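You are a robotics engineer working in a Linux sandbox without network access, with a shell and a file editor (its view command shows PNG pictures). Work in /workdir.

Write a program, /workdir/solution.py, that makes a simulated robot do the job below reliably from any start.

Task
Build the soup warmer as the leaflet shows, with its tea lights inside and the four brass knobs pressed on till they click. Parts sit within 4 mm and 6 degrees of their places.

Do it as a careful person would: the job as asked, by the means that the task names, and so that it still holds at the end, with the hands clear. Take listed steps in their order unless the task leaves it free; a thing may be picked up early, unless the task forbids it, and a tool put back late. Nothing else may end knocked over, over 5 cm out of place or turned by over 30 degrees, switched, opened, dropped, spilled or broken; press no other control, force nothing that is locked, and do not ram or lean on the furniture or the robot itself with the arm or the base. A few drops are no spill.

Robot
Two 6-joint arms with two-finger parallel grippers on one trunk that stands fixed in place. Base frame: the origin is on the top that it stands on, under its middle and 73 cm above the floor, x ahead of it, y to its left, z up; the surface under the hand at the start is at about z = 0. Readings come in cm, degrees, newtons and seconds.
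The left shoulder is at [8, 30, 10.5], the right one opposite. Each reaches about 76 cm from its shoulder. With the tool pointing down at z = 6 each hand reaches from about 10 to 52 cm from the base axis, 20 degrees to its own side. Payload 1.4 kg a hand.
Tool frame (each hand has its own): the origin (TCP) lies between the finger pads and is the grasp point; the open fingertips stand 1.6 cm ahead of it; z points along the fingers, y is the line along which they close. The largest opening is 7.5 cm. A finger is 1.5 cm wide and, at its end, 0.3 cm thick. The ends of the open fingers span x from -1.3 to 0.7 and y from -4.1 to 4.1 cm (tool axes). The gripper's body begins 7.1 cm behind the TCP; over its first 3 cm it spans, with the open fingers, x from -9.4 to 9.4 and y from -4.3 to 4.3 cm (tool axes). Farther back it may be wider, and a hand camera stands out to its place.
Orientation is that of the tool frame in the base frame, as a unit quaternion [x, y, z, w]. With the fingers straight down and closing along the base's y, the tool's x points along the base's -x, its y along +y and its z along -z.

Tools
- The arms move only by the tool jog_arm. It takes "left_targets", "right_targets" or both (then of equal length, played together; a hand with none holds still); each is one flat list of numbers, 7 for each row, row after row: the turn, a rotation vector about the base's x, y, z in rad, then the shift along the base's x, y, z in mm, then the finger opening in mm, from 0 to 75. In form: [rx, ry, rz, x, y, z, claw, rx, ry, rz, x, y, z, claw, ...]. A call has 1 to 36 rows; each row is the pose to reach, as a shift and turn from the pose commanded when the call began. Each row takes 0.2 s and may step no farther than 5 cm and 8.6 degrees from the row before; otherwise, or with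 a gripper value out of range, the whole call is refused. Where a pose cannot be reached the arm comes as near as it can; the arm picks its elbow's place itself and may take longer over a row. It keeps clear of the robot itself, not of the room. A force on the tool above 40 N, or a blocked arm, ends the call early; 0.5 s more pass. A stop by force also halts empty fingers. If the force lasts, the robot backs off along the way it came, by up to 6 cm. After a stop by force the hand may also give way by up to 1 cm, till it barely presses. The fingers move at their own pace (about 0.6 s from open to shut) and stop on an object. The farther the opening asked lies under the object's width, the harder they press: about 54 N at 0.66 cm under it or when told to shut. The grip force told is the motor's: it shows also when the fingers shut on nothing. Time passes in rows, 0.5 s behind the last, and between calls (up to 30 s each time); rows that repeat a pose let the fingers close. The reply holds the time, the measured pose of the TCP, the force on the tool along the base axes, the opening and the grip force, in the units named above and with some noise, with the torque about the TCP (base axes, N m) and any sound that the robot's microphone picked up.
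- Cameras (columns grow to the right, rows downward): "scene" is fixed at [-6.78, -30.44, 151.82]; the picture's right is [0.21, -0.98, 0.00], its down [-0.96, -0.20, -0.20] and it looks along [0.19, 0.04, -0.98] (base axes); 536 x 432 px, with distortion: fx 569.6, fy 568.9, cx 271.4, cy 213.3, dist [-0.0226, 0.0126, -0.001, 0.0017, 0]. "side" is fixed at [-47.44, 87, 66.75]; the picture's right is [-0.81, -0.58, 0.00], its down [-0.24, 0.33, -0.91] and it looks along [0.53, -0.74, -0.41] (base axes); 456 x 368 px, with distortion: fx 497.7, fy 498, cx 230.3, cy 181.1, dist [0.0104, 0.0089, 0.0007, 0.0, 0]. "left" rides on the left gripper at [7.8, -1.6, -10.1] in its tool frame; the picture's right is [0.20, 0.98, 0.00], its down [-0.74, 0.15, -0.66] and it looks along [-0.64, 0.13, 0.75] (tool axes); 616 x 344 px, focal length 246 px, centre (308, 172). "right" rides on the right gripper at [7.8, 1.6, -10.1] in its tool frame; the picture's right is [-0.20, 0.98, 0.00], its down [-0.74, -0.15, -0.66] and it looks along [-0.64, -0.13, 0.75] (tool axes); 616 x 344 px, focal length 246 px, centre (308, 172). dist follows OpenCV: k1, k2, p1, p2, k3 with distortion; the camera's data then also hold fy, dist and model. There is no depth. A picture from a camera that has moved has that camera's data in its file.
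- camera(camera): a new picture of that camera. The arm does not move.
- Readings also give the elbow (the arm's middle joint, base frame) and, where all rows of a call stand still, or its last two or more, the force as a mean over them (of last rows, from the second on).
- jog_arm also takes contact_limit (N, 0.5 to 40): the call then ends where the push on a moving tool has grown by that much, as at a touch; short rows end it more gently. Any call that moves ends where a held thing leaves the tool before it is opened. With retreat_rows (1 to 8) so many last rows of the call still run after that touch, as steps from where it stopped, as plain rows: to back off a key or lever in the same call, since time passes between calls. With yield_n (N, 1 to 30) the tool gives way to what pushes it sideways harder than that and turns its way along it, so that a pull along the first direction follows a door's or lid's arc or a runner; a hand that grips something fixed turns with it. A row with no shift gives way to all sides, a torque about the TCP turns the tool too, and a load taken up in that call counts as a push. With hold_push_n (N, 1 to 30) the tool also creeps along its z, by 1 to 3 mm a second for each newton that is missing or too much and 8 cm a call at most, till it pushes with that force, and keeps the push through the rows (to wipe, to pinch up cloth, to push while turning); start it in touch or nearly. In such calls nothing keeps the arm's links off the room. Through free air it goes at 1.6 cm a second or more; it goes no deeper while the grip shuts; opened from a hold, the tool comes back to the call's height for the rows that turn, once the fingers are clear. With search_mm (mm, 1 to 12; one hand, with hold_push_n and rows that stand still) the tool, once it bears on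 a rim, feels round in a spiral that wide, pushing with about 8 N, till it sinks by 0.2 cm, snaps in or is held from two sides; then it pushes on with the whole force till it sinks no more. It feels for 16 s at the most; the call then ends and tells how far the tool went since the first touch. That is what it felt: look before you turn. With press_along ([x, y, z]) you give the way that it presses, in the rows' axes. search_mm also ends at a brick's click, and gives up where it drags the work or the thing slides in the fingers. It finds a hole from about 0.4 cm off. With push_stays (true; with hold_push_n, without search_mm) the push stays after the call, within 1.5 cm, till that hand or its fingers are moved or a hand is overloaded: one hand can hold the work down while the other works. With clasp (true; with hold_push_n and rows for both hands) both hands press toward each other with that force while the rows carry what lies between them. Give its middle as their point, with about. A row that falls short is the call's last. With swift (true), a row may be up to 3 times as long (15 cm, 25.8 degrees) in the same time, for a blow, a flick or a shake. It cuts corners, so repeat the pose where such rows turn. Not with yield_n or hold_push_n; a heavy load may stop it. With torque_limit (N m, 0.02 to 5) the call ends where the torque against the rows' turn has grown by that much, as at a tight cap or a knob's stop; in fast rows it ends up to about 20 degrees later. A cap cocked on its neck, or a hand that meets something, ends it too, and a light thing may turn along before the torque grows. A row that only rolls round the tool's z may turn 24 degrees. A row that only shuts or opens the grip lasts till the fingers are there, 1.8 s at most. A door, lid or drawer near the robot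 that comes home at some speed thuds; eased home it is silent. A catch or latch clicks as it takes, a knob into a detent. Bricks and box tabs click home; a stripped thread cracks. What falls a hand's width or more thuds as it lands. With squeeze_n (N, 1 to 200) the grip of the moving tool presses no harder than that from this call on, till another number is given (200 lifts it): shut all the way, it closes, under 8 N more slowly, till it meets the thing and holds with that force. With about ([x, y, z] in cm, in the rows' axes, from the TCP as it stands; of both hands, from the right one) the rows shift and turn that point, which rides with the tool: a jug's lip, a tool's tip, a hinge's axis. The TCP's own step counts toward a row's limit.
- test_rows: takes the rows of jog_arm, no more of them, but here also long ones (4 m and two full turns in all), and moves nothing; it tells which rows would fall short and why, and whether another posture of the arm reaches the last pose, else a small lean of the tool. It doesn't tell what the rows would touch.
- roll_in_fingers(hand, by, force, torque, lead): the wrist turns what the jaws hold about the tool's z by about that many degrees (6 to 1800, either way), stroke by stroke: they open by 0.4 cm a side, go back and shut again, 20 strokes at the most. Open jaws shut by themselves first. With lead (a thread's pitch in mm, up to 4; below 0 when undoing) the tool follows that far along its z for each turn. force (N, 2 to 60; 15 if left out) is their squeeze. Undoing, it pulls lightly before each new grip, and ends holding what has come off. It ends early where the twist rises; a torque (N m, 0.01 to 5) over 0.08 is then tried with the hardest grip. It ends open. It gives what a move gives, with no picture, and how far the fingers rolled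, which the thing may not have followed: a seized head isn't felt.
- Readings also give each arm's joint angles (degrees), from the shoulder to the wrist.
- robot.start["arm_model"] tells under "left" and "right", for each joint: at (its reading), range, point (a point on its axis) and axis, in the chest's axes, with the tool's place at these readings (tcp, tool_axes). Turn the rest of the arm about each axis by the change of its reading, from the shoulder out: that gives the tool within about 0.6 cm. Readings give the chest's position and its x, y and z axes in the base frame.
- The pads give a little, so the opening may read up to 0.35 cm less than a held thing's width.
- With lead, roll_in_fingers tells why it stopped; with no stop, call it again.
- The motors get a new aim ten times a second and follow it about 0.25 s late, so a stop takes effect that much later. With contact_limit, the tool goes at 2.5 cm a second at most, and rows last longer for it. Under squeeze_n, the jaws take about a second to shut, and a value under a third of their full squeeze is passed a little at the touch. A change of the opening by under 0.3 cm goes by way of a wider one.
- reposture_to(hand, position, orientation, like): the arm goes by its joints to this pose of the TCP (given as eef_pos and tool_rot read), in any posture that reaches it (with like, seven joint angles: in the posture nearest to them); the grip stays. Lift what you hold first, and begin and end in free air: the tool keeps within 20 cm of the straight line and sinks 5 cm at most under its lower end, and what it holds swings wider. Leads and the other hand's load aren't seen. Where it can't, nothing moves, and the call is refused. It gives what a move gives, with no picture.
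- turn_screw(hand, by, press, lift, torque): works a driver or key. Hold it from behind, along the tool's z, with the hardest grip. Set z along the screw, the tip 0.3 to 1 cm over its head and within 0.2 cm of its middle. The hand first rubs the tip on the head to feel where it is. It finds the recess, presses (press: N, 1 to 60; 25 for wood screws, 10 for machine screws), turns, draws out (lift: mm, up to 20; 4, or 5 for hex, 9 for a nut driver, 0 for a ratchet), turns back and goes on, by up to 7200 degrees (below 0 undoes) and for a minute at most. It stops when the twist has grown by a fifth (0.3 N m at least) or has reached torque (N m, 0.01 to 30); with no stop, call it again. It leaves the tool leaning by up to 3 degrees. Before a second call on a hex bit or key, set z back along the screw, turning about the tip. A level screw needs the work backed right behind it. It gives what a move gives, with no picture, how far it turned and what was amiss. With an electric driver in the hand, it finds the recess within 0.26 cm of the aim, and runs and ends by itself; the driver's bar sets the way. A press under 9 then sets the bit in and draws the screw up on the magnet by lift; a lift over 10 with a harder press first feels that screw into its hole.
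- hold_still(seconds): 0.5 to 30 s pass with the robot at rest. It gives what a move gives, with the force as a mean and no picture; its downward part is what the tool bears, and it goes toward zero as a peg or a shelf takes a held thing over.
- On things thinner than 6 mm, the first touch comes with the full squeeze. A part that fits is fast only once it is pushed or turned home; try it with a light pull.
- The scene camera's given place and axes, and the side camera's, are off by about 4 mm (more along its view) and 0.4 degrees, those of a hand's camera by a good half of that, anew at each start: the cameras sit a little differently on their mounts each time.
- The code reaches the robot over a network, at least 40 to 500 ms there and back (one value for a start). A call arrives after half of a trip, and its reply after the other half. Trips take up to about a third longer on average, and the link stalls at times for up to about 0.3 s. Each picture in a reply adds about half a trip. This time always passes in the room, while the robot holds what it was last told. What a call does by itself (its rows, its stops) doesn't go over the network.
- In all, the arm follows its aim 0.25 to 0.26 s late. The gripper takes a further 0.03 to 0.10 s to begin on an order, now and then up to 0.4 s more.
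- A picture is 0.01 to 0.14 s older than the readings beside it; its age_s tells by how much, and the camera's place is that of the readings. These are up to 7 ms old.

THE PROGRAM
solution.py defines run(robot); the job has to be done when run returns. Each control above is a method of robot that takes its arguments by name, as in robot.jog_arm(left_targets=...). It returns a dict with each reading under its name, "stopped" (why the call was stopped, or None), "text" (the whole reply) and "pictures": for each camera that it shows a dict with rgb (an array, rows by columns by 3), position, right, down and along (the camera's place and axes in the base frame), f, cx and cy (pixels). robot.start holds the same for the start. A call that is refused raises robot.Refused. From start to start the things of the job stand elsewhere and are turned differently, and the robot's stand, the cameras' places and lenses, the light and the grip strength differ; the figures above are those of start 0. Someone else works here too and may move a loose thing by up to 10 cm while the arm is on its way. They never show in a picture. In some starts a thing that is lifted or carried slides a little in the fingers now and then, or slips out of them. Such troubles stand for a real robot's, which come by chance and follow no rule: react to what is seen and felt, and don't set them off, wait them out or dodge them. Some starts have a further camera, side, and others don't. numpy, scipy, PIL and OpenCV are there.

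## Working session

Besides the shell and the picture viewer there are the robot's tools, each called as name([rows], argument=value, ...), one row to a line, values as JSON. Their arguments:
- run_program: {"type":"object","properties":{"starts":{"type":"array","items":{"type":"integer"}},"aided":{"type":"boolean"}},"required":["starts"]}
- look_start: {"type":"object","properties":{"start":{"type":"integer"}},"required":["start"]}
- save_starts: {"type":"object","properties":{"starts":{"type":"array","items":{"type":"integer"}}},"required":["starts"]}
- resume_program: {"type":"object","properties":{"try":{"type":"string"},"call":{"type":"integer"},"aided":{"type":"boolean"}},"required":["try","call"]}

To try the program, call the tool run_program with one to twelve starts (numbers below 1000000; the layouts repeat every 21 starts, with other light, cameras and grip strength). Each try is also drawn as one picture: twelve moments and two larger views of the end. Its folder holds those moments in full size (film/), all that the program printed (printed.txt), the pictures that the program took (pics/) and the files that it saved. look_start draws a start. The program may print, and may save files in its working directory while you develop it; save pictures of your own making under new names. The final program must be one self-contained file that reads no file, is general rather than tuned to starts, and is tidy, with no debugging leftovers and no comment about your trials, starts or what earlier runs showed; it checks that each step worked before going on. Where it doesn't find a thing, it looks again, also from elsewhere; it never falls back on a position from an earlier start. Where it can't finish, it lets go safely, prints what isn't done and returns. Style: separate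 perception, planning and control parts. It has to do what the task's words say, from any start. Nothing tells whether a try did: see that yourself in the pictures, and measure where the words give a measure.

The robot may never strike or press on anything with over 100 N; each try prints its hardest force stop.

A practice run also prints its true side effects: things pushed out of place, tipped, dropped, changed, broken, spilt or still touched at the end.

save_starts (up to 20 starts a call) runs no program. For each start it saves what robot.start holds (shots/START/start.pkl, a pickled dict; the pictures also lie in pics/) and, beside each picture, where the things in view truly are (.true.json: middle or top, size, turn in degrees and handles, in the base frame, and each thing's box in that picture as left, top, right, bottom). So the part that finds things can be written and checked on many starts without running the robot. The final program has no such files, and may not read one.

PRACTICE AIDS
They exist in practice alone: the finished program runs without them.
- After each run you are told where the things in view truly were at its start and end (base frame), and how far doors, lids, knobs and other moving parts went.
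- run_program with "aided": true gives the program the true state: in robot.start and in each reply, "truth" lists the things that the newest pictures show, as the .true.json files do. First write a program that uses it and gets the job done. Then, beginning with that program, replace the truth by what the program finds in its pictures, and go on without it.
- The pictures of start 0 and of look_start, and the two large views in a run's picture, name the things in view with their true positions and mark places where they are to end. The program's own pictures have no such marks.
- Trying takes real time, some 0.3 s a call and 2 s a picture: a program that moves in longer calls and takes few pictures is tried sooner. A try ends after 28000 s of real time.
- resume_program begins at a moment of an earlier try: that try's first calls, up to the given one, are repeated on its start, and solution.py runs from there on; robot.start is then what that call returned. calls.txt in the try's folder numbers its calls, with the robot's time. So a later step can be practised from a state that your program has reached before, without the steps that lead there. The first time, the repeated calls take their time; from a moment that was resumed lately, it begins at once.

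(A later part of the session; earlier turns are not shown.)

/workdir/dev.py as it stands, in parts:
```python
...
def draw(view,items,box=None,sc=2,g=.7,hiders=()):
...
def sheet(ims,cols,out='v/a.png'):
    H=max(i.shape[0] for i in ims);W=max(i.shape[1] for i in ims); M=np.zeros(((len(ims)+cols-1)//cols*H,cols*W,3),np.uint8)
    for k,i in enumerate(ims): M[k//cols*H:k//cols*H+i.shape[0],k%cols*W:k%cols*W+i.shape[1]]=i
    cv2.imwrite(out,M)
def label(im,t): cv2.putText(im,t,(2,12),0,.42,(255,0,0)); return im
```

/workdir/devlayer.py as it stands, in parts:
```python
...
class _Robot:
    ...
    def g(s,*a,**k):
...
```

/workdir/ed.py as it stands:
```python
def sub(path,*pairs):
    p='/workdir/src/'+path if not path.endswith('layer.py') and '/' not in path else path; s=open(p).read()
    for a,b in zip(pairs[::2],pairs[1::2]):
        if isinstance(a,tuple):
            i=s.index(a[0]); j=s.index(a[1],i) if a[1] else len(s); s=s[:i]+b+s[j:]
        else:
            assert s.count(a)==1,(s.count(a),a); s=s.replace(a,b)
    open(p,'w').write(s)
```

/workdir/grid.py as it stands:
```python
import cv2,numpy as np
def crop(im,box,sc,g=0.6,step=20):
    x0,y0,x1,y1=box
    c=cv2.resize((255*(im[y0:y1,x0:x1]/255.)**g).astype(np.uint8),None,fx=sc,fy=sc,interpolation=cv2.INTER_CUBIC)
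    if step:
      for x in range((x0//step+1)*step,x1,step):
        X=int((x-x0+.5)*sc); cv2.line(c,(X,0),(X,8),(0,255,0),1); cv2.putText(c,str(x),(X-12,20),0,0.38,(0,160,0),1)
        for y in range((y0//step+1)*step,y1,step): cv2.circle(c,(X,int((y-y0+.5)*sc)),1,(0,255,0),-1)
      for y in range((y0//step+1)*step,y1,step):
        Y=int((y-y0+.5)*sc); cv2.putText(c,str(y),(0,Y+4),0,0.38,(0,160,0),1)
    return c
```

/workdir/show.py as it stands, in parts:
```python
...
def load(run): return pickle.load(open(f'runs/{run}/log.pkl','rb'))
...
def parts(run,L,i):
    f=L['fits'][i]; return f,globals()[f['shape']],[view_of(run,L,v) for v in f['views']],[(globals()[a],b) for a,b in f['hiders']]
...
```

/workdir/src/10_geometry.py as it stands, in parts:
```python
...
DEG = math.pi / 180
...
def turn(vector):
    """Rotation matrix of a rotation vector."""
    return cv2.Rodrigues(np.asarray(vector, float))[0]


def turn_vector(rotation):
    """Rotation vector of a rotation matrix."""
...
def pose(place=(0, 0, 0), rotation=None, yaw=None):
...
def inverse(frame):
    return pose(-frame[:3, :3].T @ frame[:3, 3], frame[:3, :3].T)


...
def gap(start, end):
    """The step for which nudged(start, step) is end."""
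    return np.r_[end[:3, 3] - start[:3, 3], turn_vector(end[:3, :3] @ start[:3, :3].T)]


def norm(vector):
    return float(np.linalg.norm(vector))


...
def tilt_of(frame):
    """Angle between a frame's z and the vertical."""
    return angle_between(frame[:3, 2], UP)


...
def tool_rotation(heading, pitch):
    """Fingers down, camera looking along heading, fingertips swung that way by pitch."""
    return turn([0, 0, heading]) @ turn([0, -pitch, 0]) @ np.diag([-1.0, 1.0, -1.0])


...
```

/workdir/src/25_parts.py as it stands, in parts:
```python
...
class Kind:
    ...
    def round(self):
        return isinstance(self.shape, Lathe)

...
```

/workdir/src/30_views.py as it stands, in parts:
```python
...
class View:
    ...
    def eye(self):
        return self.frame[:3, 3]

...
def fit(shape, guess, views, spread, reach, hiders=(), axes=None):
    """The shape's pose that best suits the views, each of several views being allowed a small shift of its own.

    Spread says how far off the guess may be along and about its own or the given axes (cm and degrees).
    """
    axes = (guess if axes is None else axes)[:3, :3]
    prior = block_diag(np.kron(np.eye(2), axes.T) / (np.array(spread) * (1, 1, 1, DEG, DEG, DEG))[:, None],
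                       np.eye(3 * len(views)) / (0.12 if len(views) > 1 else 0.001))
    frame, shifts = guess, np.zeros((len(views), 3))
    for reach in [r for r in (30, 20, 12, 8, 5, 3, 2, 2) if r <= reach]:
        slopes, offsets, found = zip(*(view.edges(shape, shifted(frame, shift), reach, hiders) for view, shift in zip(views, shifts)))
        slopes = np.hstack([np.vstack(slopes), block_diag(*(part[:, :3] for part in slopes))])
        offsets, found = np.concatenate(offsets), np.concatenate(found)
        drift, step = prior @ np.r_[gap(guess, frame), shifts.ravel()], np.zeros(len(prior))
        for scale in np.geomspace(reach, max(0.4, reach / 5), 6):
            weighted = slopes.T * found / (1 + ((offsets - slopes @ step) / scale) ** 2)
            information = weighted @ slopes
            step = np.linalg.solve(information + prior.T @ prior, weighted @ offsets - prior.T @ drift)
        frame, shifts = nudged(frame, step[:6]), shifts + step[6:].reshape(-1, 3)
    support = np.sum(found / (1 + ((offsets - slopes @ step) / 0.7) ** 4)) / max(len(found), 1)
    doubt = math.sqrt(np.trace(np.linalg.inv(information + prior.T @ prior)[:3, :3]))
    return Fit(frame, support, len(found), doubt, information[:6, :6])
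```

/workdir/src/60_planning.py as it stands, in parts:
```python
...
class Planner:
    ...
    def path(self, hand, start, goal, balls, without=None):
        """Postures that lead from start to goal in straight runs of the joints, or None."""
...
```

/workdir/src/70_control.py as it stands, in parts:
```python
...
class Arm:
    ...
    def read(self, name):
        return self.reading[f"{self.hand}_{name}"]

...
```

```bash
cd /workdir && cat src/80_job.py
```

```text
# =====================================================================================
# THE JOB: moving the arms in turn
# =====================================================================================

class Crew:
    """The two arms, of which one works while the other rests, and the views from their cameras."""

    def __init__(self, robot):
        chest = np.array(robot.start["chest position"])
        self.limbs = {hand: Limb(hand, Chain(robot.start["arm_model"][hand], chest)) for hand in HANDS}
        self.arms = {hand: Arm(robot, limb) for hand, limb in self.limbs.items()}
        self.world = World([limb.chain.foot for limb in self.limbs.values()])
        self.robot, self.planner, self.active = robot, Planner(self.limbs, self.world), None

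    def hands_by_distance(self, place):
        return sorted(HANDS, key=lambda hand: norm(self.limbs[hand].chain.foot - place))

    def rest(self):
        if self.active:
            self.travel(self.active, self.planner.rests[self.active.hand], hand_balls(self.active.hand, self.active.opening))
        self.active = None

    def take_up(self, hand):
        """Gives the hand's arm, with the other one put to rest."""
        if self.active is not self.arms[hand]:
            self.rest()
        self.active = self.arms[hand]
        return self.active

    def travel(self, arm, goal, balls, onward=()):
        """Goes to a posture by a free way, having made sure that the arm can go on to the onward postures."""
        barred = self.planner.barred[arm.hand]
        for _ in range(4):
            route = self.planner.path(arm.hand, arm.joints, goal, balls)
            refused = goal if route is None else arm.first_refused([*route, *onward])
            if refused is None:
                break
            barred.append(refused)
            if min(norm((refused - posture) * Planner.PACE) for posture in (goal, *onward)) < 5:
                raise NoWay(f"the {arm.hand} arm cannot get to a place")
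        for posture in route:
            arm.sweep(posture)
        if not norm(arm.tool[:3, 3] - arm.limb.tool(goal)[:3, 3]) < 2.5:
            barred.append(goal)
            raise Trouble(f"the {arm.hand} arm did not get to a place")

    def mask_arms(self, view, border, own_hand=None):
        for hand, arm in self.arms.items():
            balls = hand_balls(hand, arm.width)
            centres, radii = body_balls(arm.limb, arm.joints[None], balls)
            shown = slice(len(balls), len(balls) + 6) if hand == own_hand else slice(None)
            view.cover_balls(centres[0, shown], radii[shown] + border)
        return view

    def look(self, arm):
        picture = self.robot.camera(camera=arm.hand)["pictures"][arm.hand]
        view = hand_view(picture, arm.hand, arm.width)
        view.frame = arm.limb.tool(arm.limb.chain.solve(view.frame @ inverse(MOUNTS[arm.hand]))[0]) @ arm.limb.mount
        return self.mask_arms(view, 0.5, arm.hand)

    def overview(self):
        return self.mask_arms(View(self.robot.camera(camera="scene")["pictures"]["scene"]), 1.5)

    def tour(self, hand, target, ranges, marks, count, without=None):
        """Takes the hand's camera to that many different viewpoints in turn, and yields the views."""
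        costs, postures, eyes = self.planner.viewpoints(hand, target, ranges, marks, without)
        costs += self.planner.random.uniform(0, 0.3, len(costs))
        for _ in range(count + 4 if len(costs) else 0):
            arm = self.take_up(hand)
            arm.opening = 7.5
            best = np.argmin(costs + np.linalg.norm((postures - arm.joints) * Planner.PACE, axis=1) / 60)
            costs = costs + 4 * np.exp(-(np.linalg.norm(unit(eyes - target) - unit(eyes[best] - target), axis=1) / 0.5) ** 2)
            try:
                self.travel(arm, postures[best], hand_balls(hand, 7.5))
            except NoWay:
                continue
            yield self.look(arm)
            count -= 1
            if not count:
                return

    def close_views(self, hand, thing, count):
        """Yields views of a part from close by."""
        kind = thing.kind
        marks = carry(thing.frame, [kind.shape.high * (x, y, 1) * (0.7 if kind.round else 1) for x, y in CORNERS])
        return self.tour(hand, thing.frame[:3, 3], (6, 9, 13) if kind.round else (13, 17, 21), marks, count, thing)


# =====================================================================================
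# THE JOB: finding out where things are
# =====================================================================================

class Scout:
    """Moves the cameras about to learn where things are."""

    def __init__(self, crew):
        self.crew, self.world, self.chart = crew, crew.world, Chart(crew.world)
        self.lookouts = None

    def survey(self):
        """Folds the arms away and maps the table from above."""
        crew, world, views = self.crew, self.world, [self.crew.overview()]
        for arm in crew.arms.values():
            arm.sweep(arm.joints - (0, 15 * DEG, 0, 0, 0, 0))
        for swivel in (0, 35, 60, -15):
            for arm in crew.arms.values():
                arm.sweep(FOLDED + SWIVEL * swivel)
            views.append(crew.overview())
            world.base = find_base(views)
            if world.base is not None and find_stock(views, world):
                break
        else:
            raise Trouble("the base, the grate or the tiles were not found")
        crew.planner.choose_rests()
        for hand, arm in crew.arms.items():
            arm.sweep(crew.planner.rests[hand])
        for view in views + [crew.overview()]:
            self.chart.add(view, 0.5)

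    def calibrate(self):
        """Lets each arm learn its errors from sightings of the base."""
        world, limbs = self.world, self.crew.limbs
        base = world.base
        for hand, limb in limbs.items():
            views = []
            for view in self.crew.tour(hand, base[:3, 3] + UP * 5, (14, 18, 23), np.zeros((0, 3)), 9):
                spread, reach = ((1, 1, 1, 2, 2, 2), 20) if len(views) > 1 else ((3, 3, 3, 10, 10, 10), 30)
                found = fit(BASE, world.base, [view], spread, reach, world.parts())
                if found.support > 0.6:
                    views.append((view, limb.solve(view.frame @ inverse(limb.mount))[0]))
                    limb.note_base(views[-1][1], view.frame, found)
                    world.base = calibrate(list(limbs.values()), base)
                if len(views) == 6:
                    break
            if len(views) < 3:
                raise Trouble(f"the {hand} camera did not find the base")
            fingers = fit_fingers([view for view, _ in views], hand, self.crew.arms[hand].width)
            if fingers.support > 0.6:
                limb.note_fingers(fingers)
                world.base = calibrate(list(limbs.values()), base)
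            for view, joints in views[::2]:
                view.frame = limb.tool(joints) @ limb.mount
                self.chart.add(view, 0.4)
            self.chart.add(self.crew.overview(), 0.3)

    def examine(self, thing, hand):
        """Fits a part's pose in two views from close by, or finds that it is not there."""
        kind, world = thing.kind, self.world
        views = list(self.crew.close_views(hand, thing, 2)) or list(self.crew.close_views(other_hand(hand), thing, 2))
        if not views:
            return self.chart.reject(thing)
        world.boards = [refit_board(board, views, world) for board in world.boards]
        found = (fit_round if kind.round else fit_level)(thing, views, world)
        if found.support > 0.5 and found.count > 60:
            level = thing.frame[2, 3]
            if kind.round:
                leaning = 8 * DEG < tilt_of(found.frame) % (90 * DEG) < 82 * DEG
                level = (found.frame if leaning else resting(kind, found.frame[:3, 3], found.frame[:3, :3], world))[2, 3]
            thing.examined, thing.lift = hand, found.frame[2, 3] - level
            thing.frame = shifted(found.frame, -UP * thing.lift)
        else:
            if thing.examined or not self.lookouts:
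                self.miss(thing.frame[:3, 3])
            self.chart.reject(thing)
        for view in views:
            self.chart.add(view, 0.6)

    def confirm(self, kind, index, seat, hand):
        """Enters a part as seated if a view shows it so, or else as lying loose."""
        crew, thing = self.crew, Thing(kind, self.world.base @ seat, hand)
        for view in itertools.chain([crew.look(crew.take_up(hand))], crew.close_views(hand, thing, 3)):
            if shows_seated(view, self.world, kind, seat):
                self.world.seated[kind, index] = seat
                return self.chart.list_spots()
        self.world.loose.append(thing)
        self.examine(thing, hand)

    def find_base_anew(self):
        self.crew.rest()
        found = find_base([self.crew.overview()])
        if found is not None:
            self.world.base = min(found @ GRATES.spins, key=lambda frame: norm(gap(self.world.base, frame)[3:]))

    def miss(self, place):
        self.chart.miss(place)
        self.lookouts = None

    def look_round(self):
        """Yields views of the table: from above, then from the hands where they are needed most."""
        crew = self.crew
        crew.rest()
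        yield crew.overview()
        target = np.zeros(3)
        for _ in range(20):
            target = self.chart.blind_spot(target)
            tours = (crew.tour(hand, target, (20, 14, 9), target + circle(6) * 4 + UP, 1) for hand in crew.hands_by_distance(target))
            yield from itertools.islice(itertools.chain.from_iterable(tours), 1)

    def search(self, kind):
        """Looks round until something of this kind shows up; after a round in vain, fainter signs count."""
        self.lookouts = self.lookouts or self.look_round()
        for view in self.lookouts:
            self.chart.add(view, 0.85)
            grate = find_grate([view]) if kind is GRATES else None
            if grate is not None:
                self.world.loose.append(Thing(kind, grate))
            if any(not thing.examined for thing in self.world.of_kind(kind)):
                return
        self.lookouts, self.chart.rejected = None, []
        self.chart.lenience += 0.12
        self.chart.list_spots()
        raise Trouble(f"no {kind.name} was found")


# =====================================================================================
# THE JOB: handling the parts
# =====================================================================================

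@dataclass
class Load:
    """A part in a hand, its pose in the tool's frame, and the move that it is on."""

    arm: Arm
    kind: Kind
    held: np.ndarray
    move: Move
    seat: np.ndarray = None   # in the base's frame, once the part is over it

    @property
    def balls(self):
        return np.vstack([hand_balls(self.arm.hand, self.kind.width), held_balls(self.kind.shape, self.held)])

    @property
    def gripped(self):
        return abs(self.arm.width + 0.1 - self.kind.width) < min(0.4, self.kind.width / 2)

    def frame(self, view):
        return view.frame @ inverse(self.arm.limb.mount) @ self.held


class Builder:
    """Brings the parts to their seats one by one."""

    def __init__(self, robot):
        self.crew = Crew(robot)
        self.world, self.planner, self.scout = self.crew.world, self.crew.planner, Scout(self.crew)
        self.load, self.base_lost = None, False

    def pick(self, move):
        thing, kind, arm = move.thing, move.thing.kind, self.crew.take_up(move.hand)
        arm.opening = kind.opening
        guess = shifted(move.pick, UP * thing.lift)
        hover = raised(guess @ move.grip, HOVER)
        self.crew.travel(arm, arm.limb.solve(hover)[0], hand_balls(arm.hand, kind.opening), arm.limb.solve(guess @ move.grip))
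        arm.settle(hover, 0.3)
        found = fit(kind.shape, guess, [self.crew.look(arm)], (0.3, 0.3, 0.1, 0.5, 0.5, 0.01 if kind.round else 0.5), 12,
                    self.world.hiders(thing))
        if found.support < 0.4 and found.count > 12:
            return self.scout.examine(thing, arm.hand)
        grasp = found.frame @ move.grip
        arm.settle(raised(grasp, HOVER - 0.5), 0.15)
        arm.glide(raised(grasp, 0.2))
        arm.settle(grasp, 0.08, 3)
        if norm(arm.step_to(grasp)[:3]) > 0.55:
            self.planner.barred[arm.hand].append(arm.joints)
            arm.rise(HOVER)
            return self.scout.examine(thing, arm.hand)
        arm.fingers(0, squeeze_n=kind.squeeze)
        slip = (inverse(arm.tool) @ grasp)[:3, 3] * (1, 0, 1)
        load = Load(arm, kind, pose(slip) @ inverse(move.grip), move)
        if not load.gripped:
            arm.fingers(kind.opening)
            arm.rise(HOVER)
            return self.scout.examine(thing, arm.hand)
        self.load = load
        self.scout.chart.forget(thing)
        arm.rise(HOVER + 0.5)
        self.refit_load(self.crew.look(arm))

    def refit_load(self, view):
        load = self.load
        if not load.gripped:
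            raise Trouble(f"a {load.kind.name} slipped out of the fingers")
        load.held = fit_held(load.kind.shape, load.held, view, view.frame @ inverse(load.arm.limb.mount), self.world)

    def sight_load(self):
        """Refits the load in the hand and the base under it; gives the base's pose and the load's on the base."""
        view = self.crew.look(self.load.arm)
        self.refit_load(view)
        part = self.load.frame(view)
        base = refit_base(view, self.world, (self.load.kind.shape, part))
        if base is None:
            self.base_lost = True
            raise Trouble("the base is not where it was")
        return base, inverse(base) @ part

    def over_seat(self, base, height, offset=(0, 0)):
        """The tool pose that holds the load at a height over its seat."""
        return base @ self.load.seat @ pose((*offset, height)) @ inverse(self.load.held)

    def line_up(self, offset):
        """Steers the load by sight to just over its seat; gives the base's pose as last seen."""
        arm, height, base = self.load.arm, self.load.kind.entry + 0.4, self.sight_load()[0]
        for _ in range(3):
            aim = self.over_seat(base, height, offset)
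            arm.settle(aim, 0.1)
            base, part = self.sight_load()
            note("over", gap(shifted(self.load.seat, UP * height), part))
            if norm(gap(aim, self.over_seat(base, height, offset))[:3]) < 0.15:
                break
        arm.settle(self.over_seat(base, height - 0.1, offset))
        return base

    def lower(self, base, offset):
        """Lowers the load into its seat stage by stage; gives its pose in the seat's frame if it sticks, else None."""
        arm, kind = self.load.arm, self.load.kind
        for height in sorted({max(kind.entry - depth, kind.drop - 0.15) for depth in (0.7, 2.2, 9)}, reverse=True):
            aim = self.over_seat(base, height, offset)
            arm.glide(aim, 0.3 if height > kind.entry - 1 else 0.7)
            if arm.step_to(aim)[2] < -0.2:
                arm.glide(aim, 0.3)
            if arm.clicked and kind is KNOBS:
                break
            base, part = self.sight_load()
            part, offset = inverse(self.load.seat) @ part, (0, 0)
            note("in", gap(pose(), part), round(height, 2), round(highest_foot(kind, part), 2))
            if highest_foot(kind, part) > min(max(height, 0) + 0.6, kind.entry - 0.2):
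                return part
        return None

    def click_on(self):
        """Presses a knob down on its pin; tells whether it clicked."""
        arm = self.load.arm
        for force in (20, 28):
            if not arm.clicked:
                arm.press(force)
                arm.press(2)
        return arm.clicked

    def insert(self):
        """Tries the load in its seat, learning from each miss; tells whether it went home."""
        load, misses, offset = self.load, [], np.zeros(2)
        arm, kind = load.arm, load.kind
        for _ in range(6):
            stuck = self.lower(self.line_up(offset), offset)
            if stuck is None and (kind is not KNOBS or self.click_on()):
                return True
            if stuck is not None:
                eye = (stuck @ inverse(load.held) @ arm.limb.mount)[:3, 3]
                misses.append((stuck[:3, 3], unit(stuck[:3, 3] - eye)))
                drift = np.clip(stuck[:2, 3] - offset, -0.2, 0.2)
                offset = Planner.next_aim(misses, kind.entry) - drift / 2
            arm.settle(self.over_seat(self.world.base, kind.entry + 0.8), 0.3)
        return False

    def seat(self, index):
        load, world = self.load, self.world
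        arm, kind = load.arm, load.kind
        self.planner.daring = 0.5
        costs, places = self.planner.seatings(arm.hand, kind, index, inverse(load.held)[None])
        if not np.isfinite(costs[0]):
            raise Trouble(f"a {kind.name} cannot be seated as it is held")
        goal = places[0] @ inverse(load.held)
        hover = shifted(goal, UP * (kind.entry + 2))
        self.crew.travel(arm, arm.limb.solve(hover)[0], load.balls, arm.limb.solve(goal))
        load.seat, arm.clicked = inverse(world.base) @ places[0], False
        arm.settle(hover, 0.3)
        if not self.insert():
            self.planner.barred[arm.hand].append(arm.joints)
            raise Trouble(f"a {kind.name} does not go into its seat")
        self.let_go(kind.width + 0.8)
        self.scout.confirm(kind, index, load.seat, arm.hand)

    def let_go(self, opening):
        arm, self.load = self.load.arm, None
        arm.fingers(opening)
        arm.rise(HOVER + 0.5)

    def set_down(self, place):
        load = self.load
        arm, kind, goal = load.arm, load.kind, place @ inverse(load.held)
        self.crew.travel(arm, arm.limb.solve(raised(goal, HOVER))[0], load.balls)
        arm.settle(raised(goal, 1), 0.15)
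        arm.settle(goal, 0.1, 2)
        self.let_go(kind.opening)
        self.world.loose.append(Thing(kind, place, arm.hand))
        self.scout.examine(self.world.loose[-1], arm.hand)

    def advance(self, kind):
        """Does the next thing that brings a part of this kind nearer to one of its empty seats."""
        things, indices = self.world.of_kind(kind), self.world.empty_seats(kind)
        unknown = [thing for thing in things if not thing.examined]
        move = self.planner.next_move(things, indices) if things else None
        if move is None and unknown:
            self.scout.examine(unknown[0], self.crew.hands_by_distance(unknown[0].frame[:3, 3])[0])
        elif move is None and len(things) < len(indices):
            self.scout.search(kind)
        elif move is None:
            self.planner.barred = {hand: [] for hand in HANDS}
            for thing in things:
                self.scout.examine(thing, self.crew.hands_by_distance(thing.frame[:3, 3])[0])
            raise Trouble(f"a {kind.name} lies where it cannot be gripped")
        elif move.thing.examined != move.hand:
            self.scout.examine(move.thing, move.hand)
        else:
            self.pick(move)
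            if self.load and move.index is None:
                self.set_down(move.place)
            elif self.load:
                self.seat(move.index)

    def recover(self):
        """After a setback: backs off, and puts back what is held or looks what has become of it."""
        arm, load = self.crew.active, self.load
        if arm and "blocked" in str(arm.reading["stopped"]):
            self.planner.barred[arm.hand].append(arm.joints)
        if load and load.gripped:
            arm.rise(max(HOVER, load.kind.entry + 1))
            self.set_down(self.planner.refuge(load.move, inverse(load.held)))
        elif load:
            self.let_go(load.kind.width + 0.8)
            self.scout.miss(arm.tool[:3, 3])
            if load.seat is not None and load.kind is not KNOBS:
                self.scout.confirm(load.kind, load.move.index, load.seat, arm.hand)
        elif arm:
            arm.rise(HOVER)
        if self.base_lost:
            self.base_lost = False
            self.scout.find_base_anew()

    def fill(self, kind):
        """Seats all parts of a kind, or gives up after too many setbacks."""
        setbacks, step = [], True
        self.scout.lookouts, self.scout.chart.lenience = None, 0
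        for _ in range(30 * len(kind.seats)):
            if not self.world.empty_seats(kind):
                return
            try:
                if step:
                    self.advance(kind)
                else:
                    self.recover()
                step = True
            except NoWay:
                step = not self.load
            except Trouble as trouble:
                step = False
                setbacks.append(trouble)
                if len(setbacks) > 6:
                    raise
        raise Trouble(f"a {kind.name} took too many tries")

    def build(self):
        self.scout.survey()
        self.scout.calibrate()
        for kind in BUILD_ORDER:
            self.fill(kind)

    def stand_down(self):
        """Sets down what may still be held, and takes the hands away."""
        for step in (self.recover, self.crew.rest) if self.load else (self.crew.rest,):
            try:
                step()
            except Trouble as trouble:
                print(f"While standing down: {trouble}.")


def run(robot):
    builder = Builder(robot)
    try:
        builder.build()
    except Trouble as trouble:
        missing = [f"{len(builder.world.empty_seats(kind))} x {kind.name}" for kind in BUILD_ORDER if builder.world.empty_seats(kind)]
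        print(f"Not done, because {trouble}. Still to be fitted: {', '.join(missing)}.")
    builder.stand_down()
```

```bash
cd /workdir && cat show.py t_in.py; ls; ls runs | tail -30
```

```text
# show.py run fitnumbers... [r=radius] [c=cols] [s=scale]
exec(open('/workdir/dev.py').read())
def load(run): return pickle.load(open(f'runs/{run}/log.pkl','rb'))
def view_of(run,L,v):
    (n,c),frame,cov=v; off=L.get('offset',0); fs=sorted(glob.glob(f'runs/{run}/pics/*_{c}.png'),key=lambda f:int(f.split('/')[-1].split('_')[0]))
    fs=[f for f in fs if int(f.split('/')[-1].split('_')[0])>0]; ks=[i+1 for i,x in enumerate(L['calls']) if x[0]=='camera' and x[1]['camera']==c]
    p=dict(L['calls'][n-1][2]['picture']); p['rgb']=cv2.imread(fs[len(fs)-len(ks)+ks.index(n)])[:,:,::-1].copy(); V=View(p); V.frame=frame; V.covered=cv2.imdecode(cov,0); return V
def parts(run,L,i):
    f=L['fits'][i]; return f,globals()[f['shape']],[view_of(run,L,v) for v in f['views']],[(globals()[a],b) for a,b in f['hiders']]
if __name__=='__main__' and sys.argv[0].endswith('show.py'):
    o=dict(a.split('=') for a in sys.argv[1:] if '=' in a); ims=[]; r=int(o.get('r',60)); sc=float(o.get('s',2.5))
    for a in [a for a in sys.argv[1:] if '=' not in a]:
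        if 'start' in a: run=a; L=load(run); continue
        f,S,V,H=parts(run,L,int(a)); F=f['F'][0]
        for v in V: ims.append(label(draw(v,[(S,F)] if 'raw' not in o else [],around(v,F[:3,3],r) if r else None,sc,float(o.get('g',.8)),H),f"{a} {f['shape']} {f['F'][1]:.2f}"))
    sheet(ims,int(o.get('c',4)))
exec(open('show.py').read())
# t_in.py run a b : estimated and true offsets of the held part from its seat
TN={'CUP':'candle cup','LIGHT':'tea light','KNOB':'brass corner knob','LONG_TILE':'long flower tile','SHORT_TILE':'short flower tile','GRATE':'warmer grate'}
run=sys.argv[1]; L=load(run); a,b=int(sys.argv[2]),int(sys.argv[3]); fs={}
for i,f in enumerate(L['fits']): fs.setdefault(f['n'],[]).append((i,f))
for n in range(a,b):
    if n in fs and len(fs[n])>2 and fs[n][2][1]['shape']=='BASE' and fs[n][0][1]['axes'] is not None:
        sh=fs[n][0][1]['shape']; kind=globals()[sh+'S']; T=L['calls'][n-1][2]['truth']; k1,k2=[f['F'] for _,f in fs[n][:2]]; B=fs[n][-1][1]['F']; K=(k2 if k2[1]>k1[1]+.1 else k1)
        tb=[t for c in L['calls'][:n] for t in c[2].get('truth',[]) if t['name']=='warmer base'][-1]; tb=pose((*tb['centre'][:2],0),yaw=tb['yaw']*DEG)
        tk=min([t for t in T if t['name']==TN[sh]],key=lambda t:norm(np.array(t['centre'])-K[0][:3,3]))
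        e=min([K[0][:3,3]-(B[0]@s)[:3,3] for s in kind.seats],key=norm); t=min([tk['centre']-(tb@s)[:3,3] for s in kind.seats],key=norm)
        v=fs[n][0][1]['views'][0][1]; tool=v@inverse(MOUNTS[fs[n][0][1]['views'][0][0][1]])
        print(n,'f',fs[n][0][0],'est',(e*10).round(1),'true',(t*10).round(0),'T',tk['tilt'],'ray',unit(K[0][:3,3]-v[:3,3]).round(1),'held',(inverse(tool)@K[0])[:3,3].round(2),f'{K[1]:.2f} {K[2]} B {B[1]:.2f} {B[2]}')
__pycache__
calls.py
chartdata.py
dev.py
devlayer.py
devworld.py
e1.py
e2.py
e3.py
ed.py
exp
grid.py
mk.sh
mont.py
old
pics
runs
shots
show.py
solution.py
src
start0
t_cache.py
t_cal.py
t_cal3.py
t_col.py
t_exam.py
t_exam2.py
t_fing.py
t_fing2.py
t_fric.py
t_fric2.py
t_fric3.py
t_held.py
t_in.py
t_joint.py
t_kin.py
t_knob.py
t_knob2.py
t_leaf.py
t_moved.py
t_pick.py
t_plan.py
t_probe.py
t_prof.py
t_rect.py
t_ring.py
t_round.py
t_self.py
t_self2.py
t_self3.py
t_self4.py
t_spot.py
t_srch.py
t_survey.py
t_tile.py
t_tool.py
t_v.py
t_where.py
t_why.py
t_x.py
tab.py
tr.sh
v
011_start0
011_start1
011_start10
011_start12
011_start13
011_start2
011_start3
011_start4
011_start5
011_start8
012_start2
013_start2
014_start2
015_start0
015_start2
015_start4
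016_start1
016_start10
016_start11
016_start13
016_start14
016_start17
016_start4
016_start5
016_start6
016_start7
016_start8
016_start9
017_start17
018_start17
```

```bash
cd /workdir && cat dev.py | head -30; cat > t_swing.py <<'EOF'
exec(open('show.py').read())
import glob
for run in sorted(os.path.basename(p) for p in glob.glob('runs/01[1-6]*')):
    try: L=load(run)
    except Exception: continue
    out=[]
    fs={}
    for i,f in enumerate(L['fits']): fs.setdefault(f['n'],[]).append((i,f))
    for n,ff in fs.items():
        if ff[0][1]['shape']=='LONG_TILE' and ff[0][1].get('axes') is not None and len(ff)>1:
            T=L['calls'][n-1][2].get('truth'); k1,k2=[f['F'] for _,f in ff[:2]]; K=(k2 if k2[1]>k1[1]+.1 else k1)
            tk=min([t for t in T if t['name']=='long flower tile'],key=lambda t:norm(np.array(t['centre'])-K[0][:3,3]))
            out.append(f"{n}:{tk['tilt']}/{tilt_of(K[0])/DEG:.0f}")
    print(run,' '.join(out))
EOF
OMP_NUM_THREADS=1 python3 t_swing.py
```

```text
import glob,pickle,time,sys,json
for f in sorted(glob.glob('/workdir/src/*.py')): exec(compile(open(f).read(),f,'exec'))
from grid import crop
np.set_printoptions(precision=2,suppress=True,linewidth=170)
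def draw(view,items,box=None,sc=2,g=.7,hiders=()):
    h,w=view.covered.shape; box=box or (0,0,w,h); pad=200
    im=view.colours[:,:,::-1].clip(0,255).astype(np.uint8).copy()
    cs,_=cv2.findContours(view.covered,cv2.RETR_LIST,cv2.CHAIN_APPROX_NONE); cv2.drawContours(im,cs,-1,(255,120,0),1)
    im=cv2.copyMakeBorder(im,pad,pad,pad,pad,0); b=[int(x)+pad for x in box]
    c=crop(im,b,sc,g,0)
    for shape,frame in items:
        P=carry(frame,shape.outline(carry(inverse(frame),view.eye),1/view.focal[0])[0])
        if len(P):
          for u,v in view.project(P[view.sees(P,hiders)]): cv2.circle(c,(int((u-int(box[0])+.5)*sc),int((v-int(box[1])+.5)*sc)),1 if sc>2.5 else 0,(0,255,0),-1)
    return c
def around(view,p,r):
    u=np.clip(view.project(np.array(p)[None])[0],0,view.covered.shape[::-1]).astype(int); return (u[0]-r,u[1]-r,u[0]+r,u[1]+r)
def sheet(ims,cols,out='v/a.png'):
    H=max(i.shape[0] for i in ims);W=max(i.shape[1] for i in ims); M=np.zeros(((len(ims)+cols-1)//cols*H,cols*W,3),np.uint8)
    for k,i in enumerate(ims): M[k//cols*H:k//cols*H+i.shape[0],k%cols*W:k%cols*W+i.shape[1]]=i
    cv2.imwrite(out,M)
def label(im,t): cv2.putText(im,t,(2,12),0,.42,(255,0,0)); return imTraceback (most recent call last):
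  File "/workdir/t_swing.py", line 3, in <module>
    for run in sorted(os.path.basename(p) for p in glob.glob('runs/01[1-6]*')):
               ~~~~~~^^^^^^^^^^^^^^^^^^^^^^^^^^^^^^^^^^^^^^^^^^^^^^^^^^^^^^^^^
  File "/workdir/t_swing.py", line 3, in <genexpr>
    for run in sorted(os.path.basename(p) for p in glob.glob('runs/01[1-6]*')):
                      ^^
NameError: name 'os' is not defined. Did you forget to import 'os'?
```

```bash
cd /workdir && sed -i '1s/^import glob/import os,glob/' dev.py && OMP_NUM_THREADS=1 python3 t_swing.py
```

```text
011_start0 
011_start1 
011_start10 390:0/2 394:2/1 398:7/3 403:10/2 408:9/2 415:21/22 420:10/3 425:8/2 430:5/2 437:6/2 442:9/0 449:6/1 481:2/2 485:3/1 490:3/0 495:3/0 502:8/1 507:8/1 513:12/1 515:18/4 532:0/0 536:0/1 539:1/0 545:1/0 547:1/8
011_start12 384:0/3 387:2/1 392:7/2 397:10/2 402:10/1 409:19/20 413:12/12 418:9/1 421:10/7
011_start13 
011_start2 
011_start3 
011_start4 
011_start5 
011_start8 
015_start0 293:1/1 298:1/1 302:0/0 304:0/0 306:1/0 308:0/0 331:0/1 336:1/1 340:0/0 347:0/0 349:0/0 352:0/0
015_start2 308:1/1 314:1/1 317:1/0 323:0/0 325:0/0 327:0/0 349:0/2 355:1/1 358:2/0 364:2/0 366:2/0 369:1/0
015_start4 285:1/2 291:2/1 293:0/0 298:0/0 301:1/1 303:1/0 328:2/2 335:1/0 340:1/0 346:2/1 348:2/1 351:0/1
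016_start1 
016_start10 296:0/0 301:0/0 306:1/0 309:0/0 315:1/0 318:1/0 320:1/0 344:1/1 349:0/1 353:0/0 359:0/0 361:0/0 364:1/1
016_start11 641:1/1 646:1/1 648:0/0 654:0/0 656:0/1 658:1/1 681:1/1 686:0/1 690:1/0 697:1/0 699:1/0 702:1/0
016_start13 335:1/1 341:1/1 344:0/0 347:0/0 349:0/0 351:0/0 375:0/2 380:2/1 385:3/0 389:3/0 391:3/1 394:1/0 397:1/1 401:3/1 408:2/0 410:2/1 413:1/1 416:2/1 418:2/1 424:3/1 426:3/1 429:1/1 432:2/1 436:2/0 442:3/1 444:2/1 447:1/1 450:2/0 451:2/1 457:3/1 459:2/1 462:0/1 467:0/6 472:5/3 499:1/1 504:0/1 508:1/0 512:1/1 514:1/0 517:1/0
016_start14 
016_start17 330:1/1 337:0/0 339:0/0 345:0/0 347:0/0 350:0/0 373:1/1 377:1/2 382:1/0 386:1/0 390:1/0 392:1/0 394:1/0
016_start4 321:1/1 327:1/1 331:0/0 333:1/1 337:0/0 339:0/0 341:0/0 365:1/1 370:5/3 373:5/3 380:13/4 385:18/2 388:16/0 391:16/0 392:16/1 398:16/1 401:16/0 404:17/0 406:16/0 410:16/1 413:16/0 416:16/0 421:17/0 426:16/0 431:16/1 434:26/3 439:25/2 443:23/1 448:22/1 452:21/2 459:18/1 460:18/1 463:17/1 468:23/2 473:25/4 478:20/2 482:21/0 487:20/1 491:22/1 495:21/1 502:20/1 507:22/1 512:22/1 517:21/0 524:21/8 526:21/5 529:7/6 534:4/10 539:15/1 544:16/1 551:16/2 586:3/3 593:0/1 595:1/1 597:1/0 603:1/0 605:1/0 608:0/0
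016_start5 
016_start6 735:1/1 739:1/0 742:0/0 746:0/0 748:0/0 750:0/0 772:1/1 777:0/1 779:0/0 786:1/1 789:1/1 791:1/0 795:0/1 798:0/1 800:0/0
016_start7 355:1/1 361:1/1 365:0/0 367:0/0 369:0/0 371:0/0 394:0/0 399:0/1 401:1/0 408:0/0 410:1/0 412:0/0
016_start8 386:0/0 391:0/0 396:1/1 402:0/0 404:0/0 406:0/0 430:1/1 436:0/1 438:0/0 444:1/1 446:1/1 448:0/0
016_start9 
```

```bash
cd /workdir && cat > t_sw2.py <<'EOF'
exec(open('show.py').read())
ims=[]
for run,ns in (('016_start4',(365,370,380,385)),('011_start10',(398,415)),('016_start13',(385,472))):
    L=load(run)
    for n in ns:
        i=[i for i,f in enumerate(L['fits']) if f['n']==n and f['shape']=='LONG_TILE'][0]
        f,S,V,H=parts(run,L,i); v=V[0]
        tool=f['axes']; print(run,n,(inverse(tool)@f['guess'])[:3,3].round(2),turn_vector((inverse(tool)@f['guess'])[:3,:3]@tool_rotation(0,0))/DEG)
        ims.append(label(draw(v,[],(230,150,390,344),2.2,1.0,H),f"{run} {n}"))
sheet(ims,4)
EOF
OMP_NUM_THREADS=1 python3 t_sw2.py
```

```text
016_start4 365 [-3.41 -0.    2.1 ] [ 0.  5. -0.]
016_start4 370 [-3.44 -0.02  2.1 ] [ 0.09  5.13 -0.38]
016_start4 380 [-3.23  0.02  2.12] [ 0.86  8.14 -0.3 ]
016_start4 385 [-4.36  0.11  3.03] [ 3.92  7.   -1.15]
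011_start10 398 [-2.83  0.03  2.46] [-0.3  21.89 -0.37]
011_start10 415 [-3.06 -0.21  2.49] [-1.61 28.49  1.93]
016_start13 385 [-2.78  0.19  3.44] [ 1.    7.38 -0.52]
016_start13 472 [-3.52  0.28  4.09] [ 1.7   0.29 -0.61]
```

View /workdir/v/a.png

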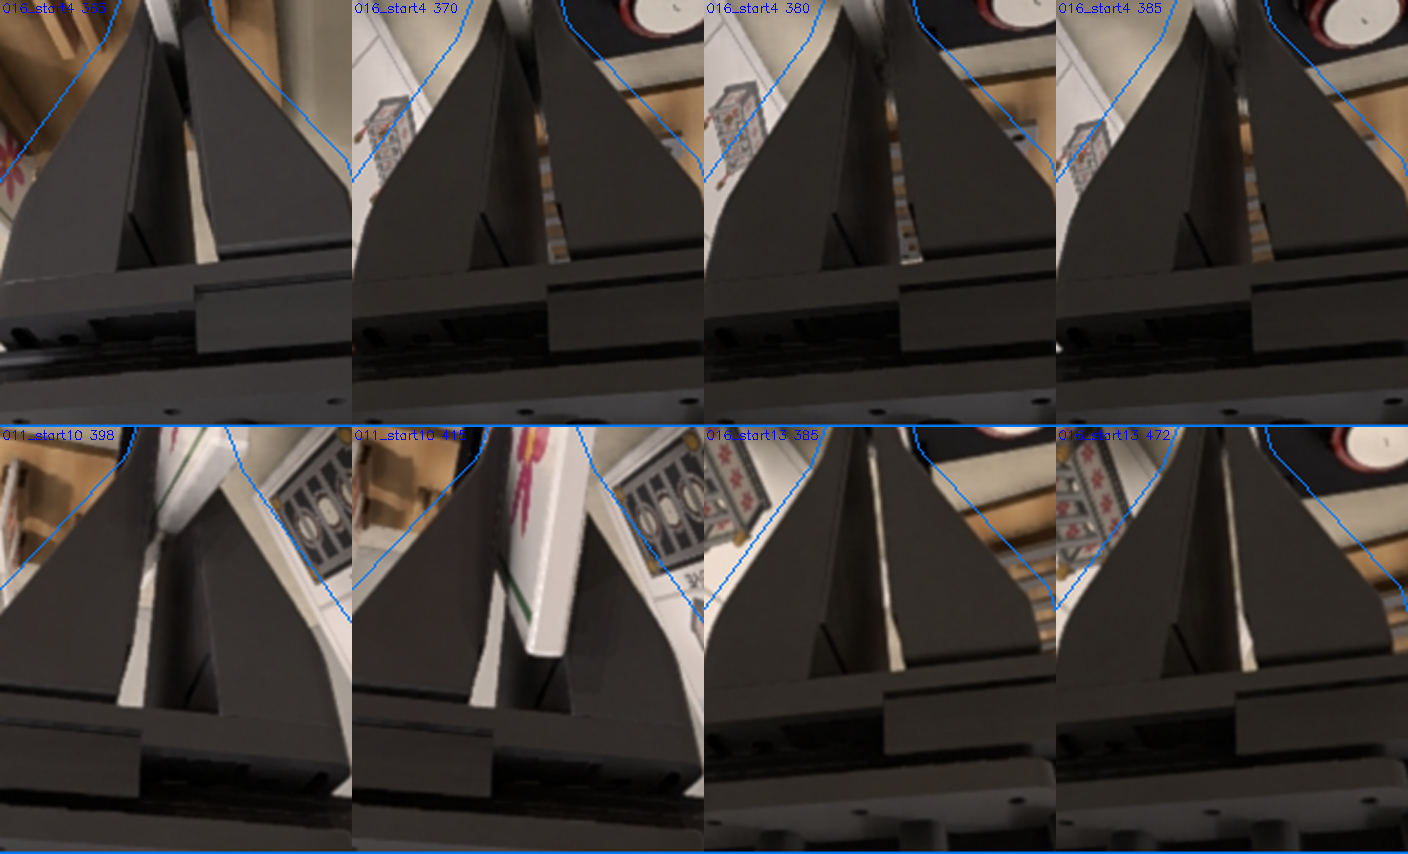

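```bash
cd /workdir && sed -i 's/(230,150,390,344),2.2/(240,0,380,175),2.5/' t_sw2.py && OMP_NUM_THREADS=1 python3 t_sw2.py >/dev/null
```

```text
(no output)
```

View /workdir/v/a.png

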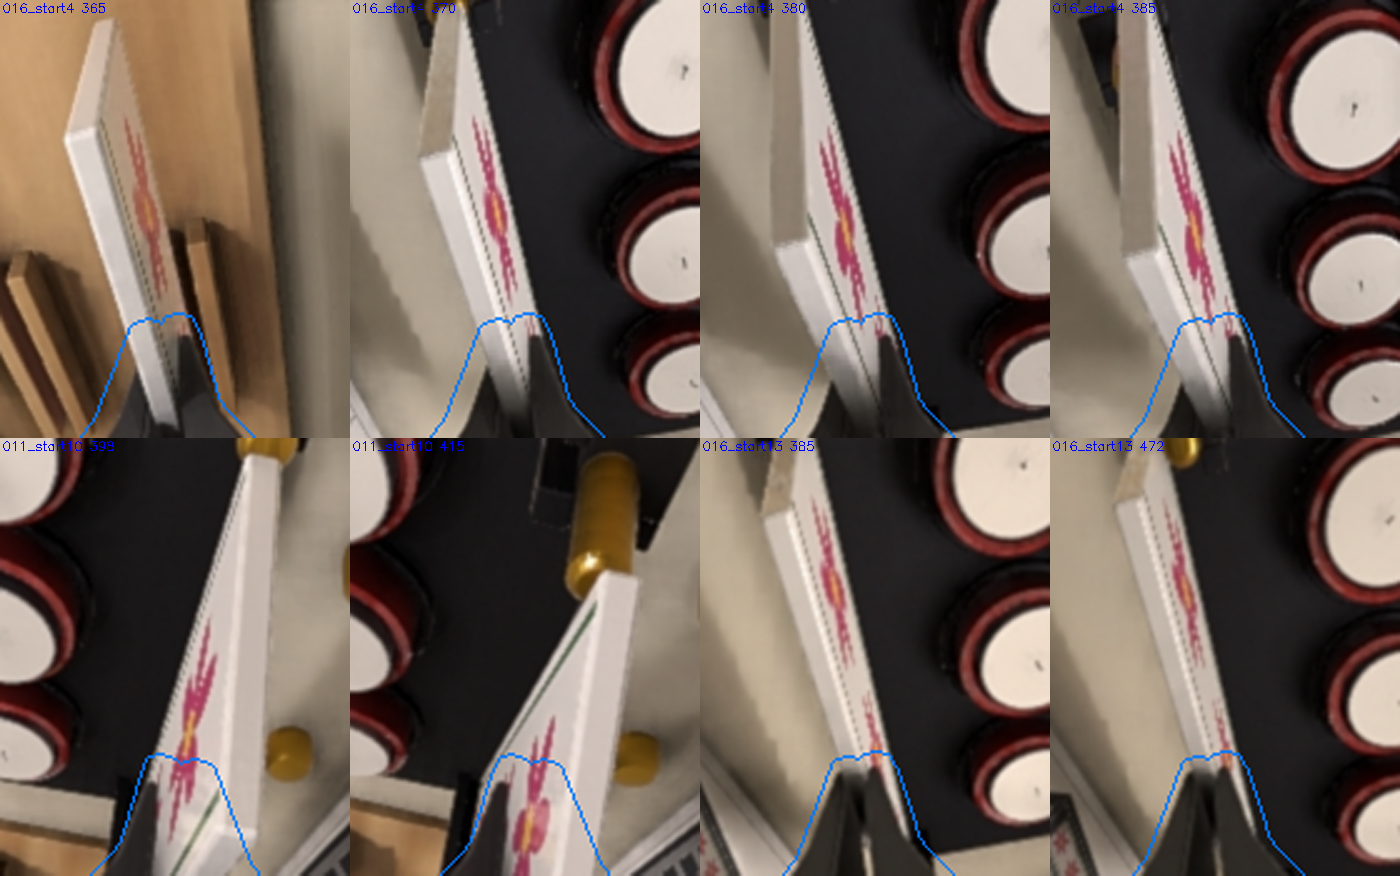

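```bash
cd /workdir && cat > e4.py <<'EOF'
from ed import sub
sub('30_views.py', '''    Spread says how far off the guess may be along and about its own or the given axes (cm and degrees).
    """
    axes = (guess if axes is None else axes)[:3, :3]
    prior = block_diag(np.kron(np.eye(2), axes.T) / (np.array(spread) * (1, 1, 1, DEG, DEG, DEG))[:, None],
                       np.eye(3 * len(views)) / (0.12 if len(views) > 1 else 0.001))
''','''    Spread says how far off the guess may be along and about the axes of its own or the given frame (cm and degrees).
    """
    axes = guess if axes is None else axes
    local = np.kron(np.eye(2), axes[:3, :3].T)
    local[:3, 3:] = local[:3, :3] @ np.cross(np.eye(3), guess[:3, 3] - axes[:3, 3])
    prior = block_diag(local / (np.array(spread) * (1, 1, 1, DEG, DEG, DEG))[:, None],
                       np.eye(3 * len(views)) / (0.12 if len(views) > 1 else 0.001))
''')
EOF
python3 e4.py; cat > t_swing.py <<'EOF'
exec(open('show.py').read())
import inspect
# check of the lever: a turn about the axes' origin costs no shift
ax=pose((1,2,3),turn([.3,.2,.1])); g=pose((5,1,0)); w=np.array([.01,.02,-.01]); g2=pose(ax[:3,3],turn(w))@pose(-ax[:3,3])@g
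st=gap(g,g2); print('lever',st[:3]+np.cross(np.eye(3),g[:3,3]-ax[:3,3])@st[3:])
def chains(shape):
    for run in sorted(os.path.basename(p) for p in glob.glob('runs/01[1-9]*')+glob.glob('runs/0[2-9]*')):
        try: L=load(run)
        except Exception: continue
        fs={}
        for i,f in enumerate(L['fits']): fs.setdefault(f['n'],[]).append((i,f))
        ch=[]
        for n,ff in fs.items():
            f=ff[0][1]
            if f['shape']==shape and f.get('axes') is not None and len(ff)>1:
                T=L['calls'][n-1][2].get('truth')
                if not T: continue
                nm={'LONG_TILE':'long flower tile','SHORT_TILE':'short flower tile','GRATE':'warmer grate','KNOB':'brass corner knob','CUP':'candle cup','LIGHT':'tea light'}[shape]
                tk=min([t for t in T if t['name']==nm],key=lambda t:norm(np.array(t['centre'])-f['guess'][:3,3]))
                _,S,V,H=parts(run,L,ff[0][0]); B=ff[-1][1]['F'][0] if ff[-1][1]['shape']=='BASE' else None
                tb=[t for c in L['calls'][:n] for t in c[2].get('truth',[]) if t['name']=='warmer base'][-1]; tb=pose((*tb['centre'][:2],0),yaw=tb['yaw']*DEG)
                fresh=not ch or any(c[0]=='jog_arm' and 'squeeze_n' in c[1] for c in L['calls'][ch[-1]['n']:n])
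                v=V[0]; v.cues={}
                ch.append(dict(n=n,fresh=fresh,view=v,tool=f['axes'],guess=inverse(f['axes'])@f['guess'],base=H[0][1],B=B,tb=tb,tk=tk))
        if ch: yield run,ch
if __name__=='__main__' and 'cache' in sys.argv:
    for s in ('LONG_TILE','SHORT_TILE'):
        out=[]
        for run,ch in chains(s):
            for c in ch: c['view']=dict(vars(c['view'])); c['view']['colours']=c['view']['colours'].astype(np.float16)
            out.append((run,ch))
        pickle.dump(out,open(f'exp/{s}.pkl','wb'))
EOF
OMP_NUM_THREADS=1 python3 t_swing.py cache; ls -la exp/*TILE.pkl
```

```text
lever [-0.  0.  0.]
-rw-r--r-- 1 agent agent 363739718 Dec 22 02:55 exp/LONG_TILE.pkl
-rw-r--r-- 1 agent agent 213790041 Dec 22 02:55 exp/SHORT_TILE.pkl
```

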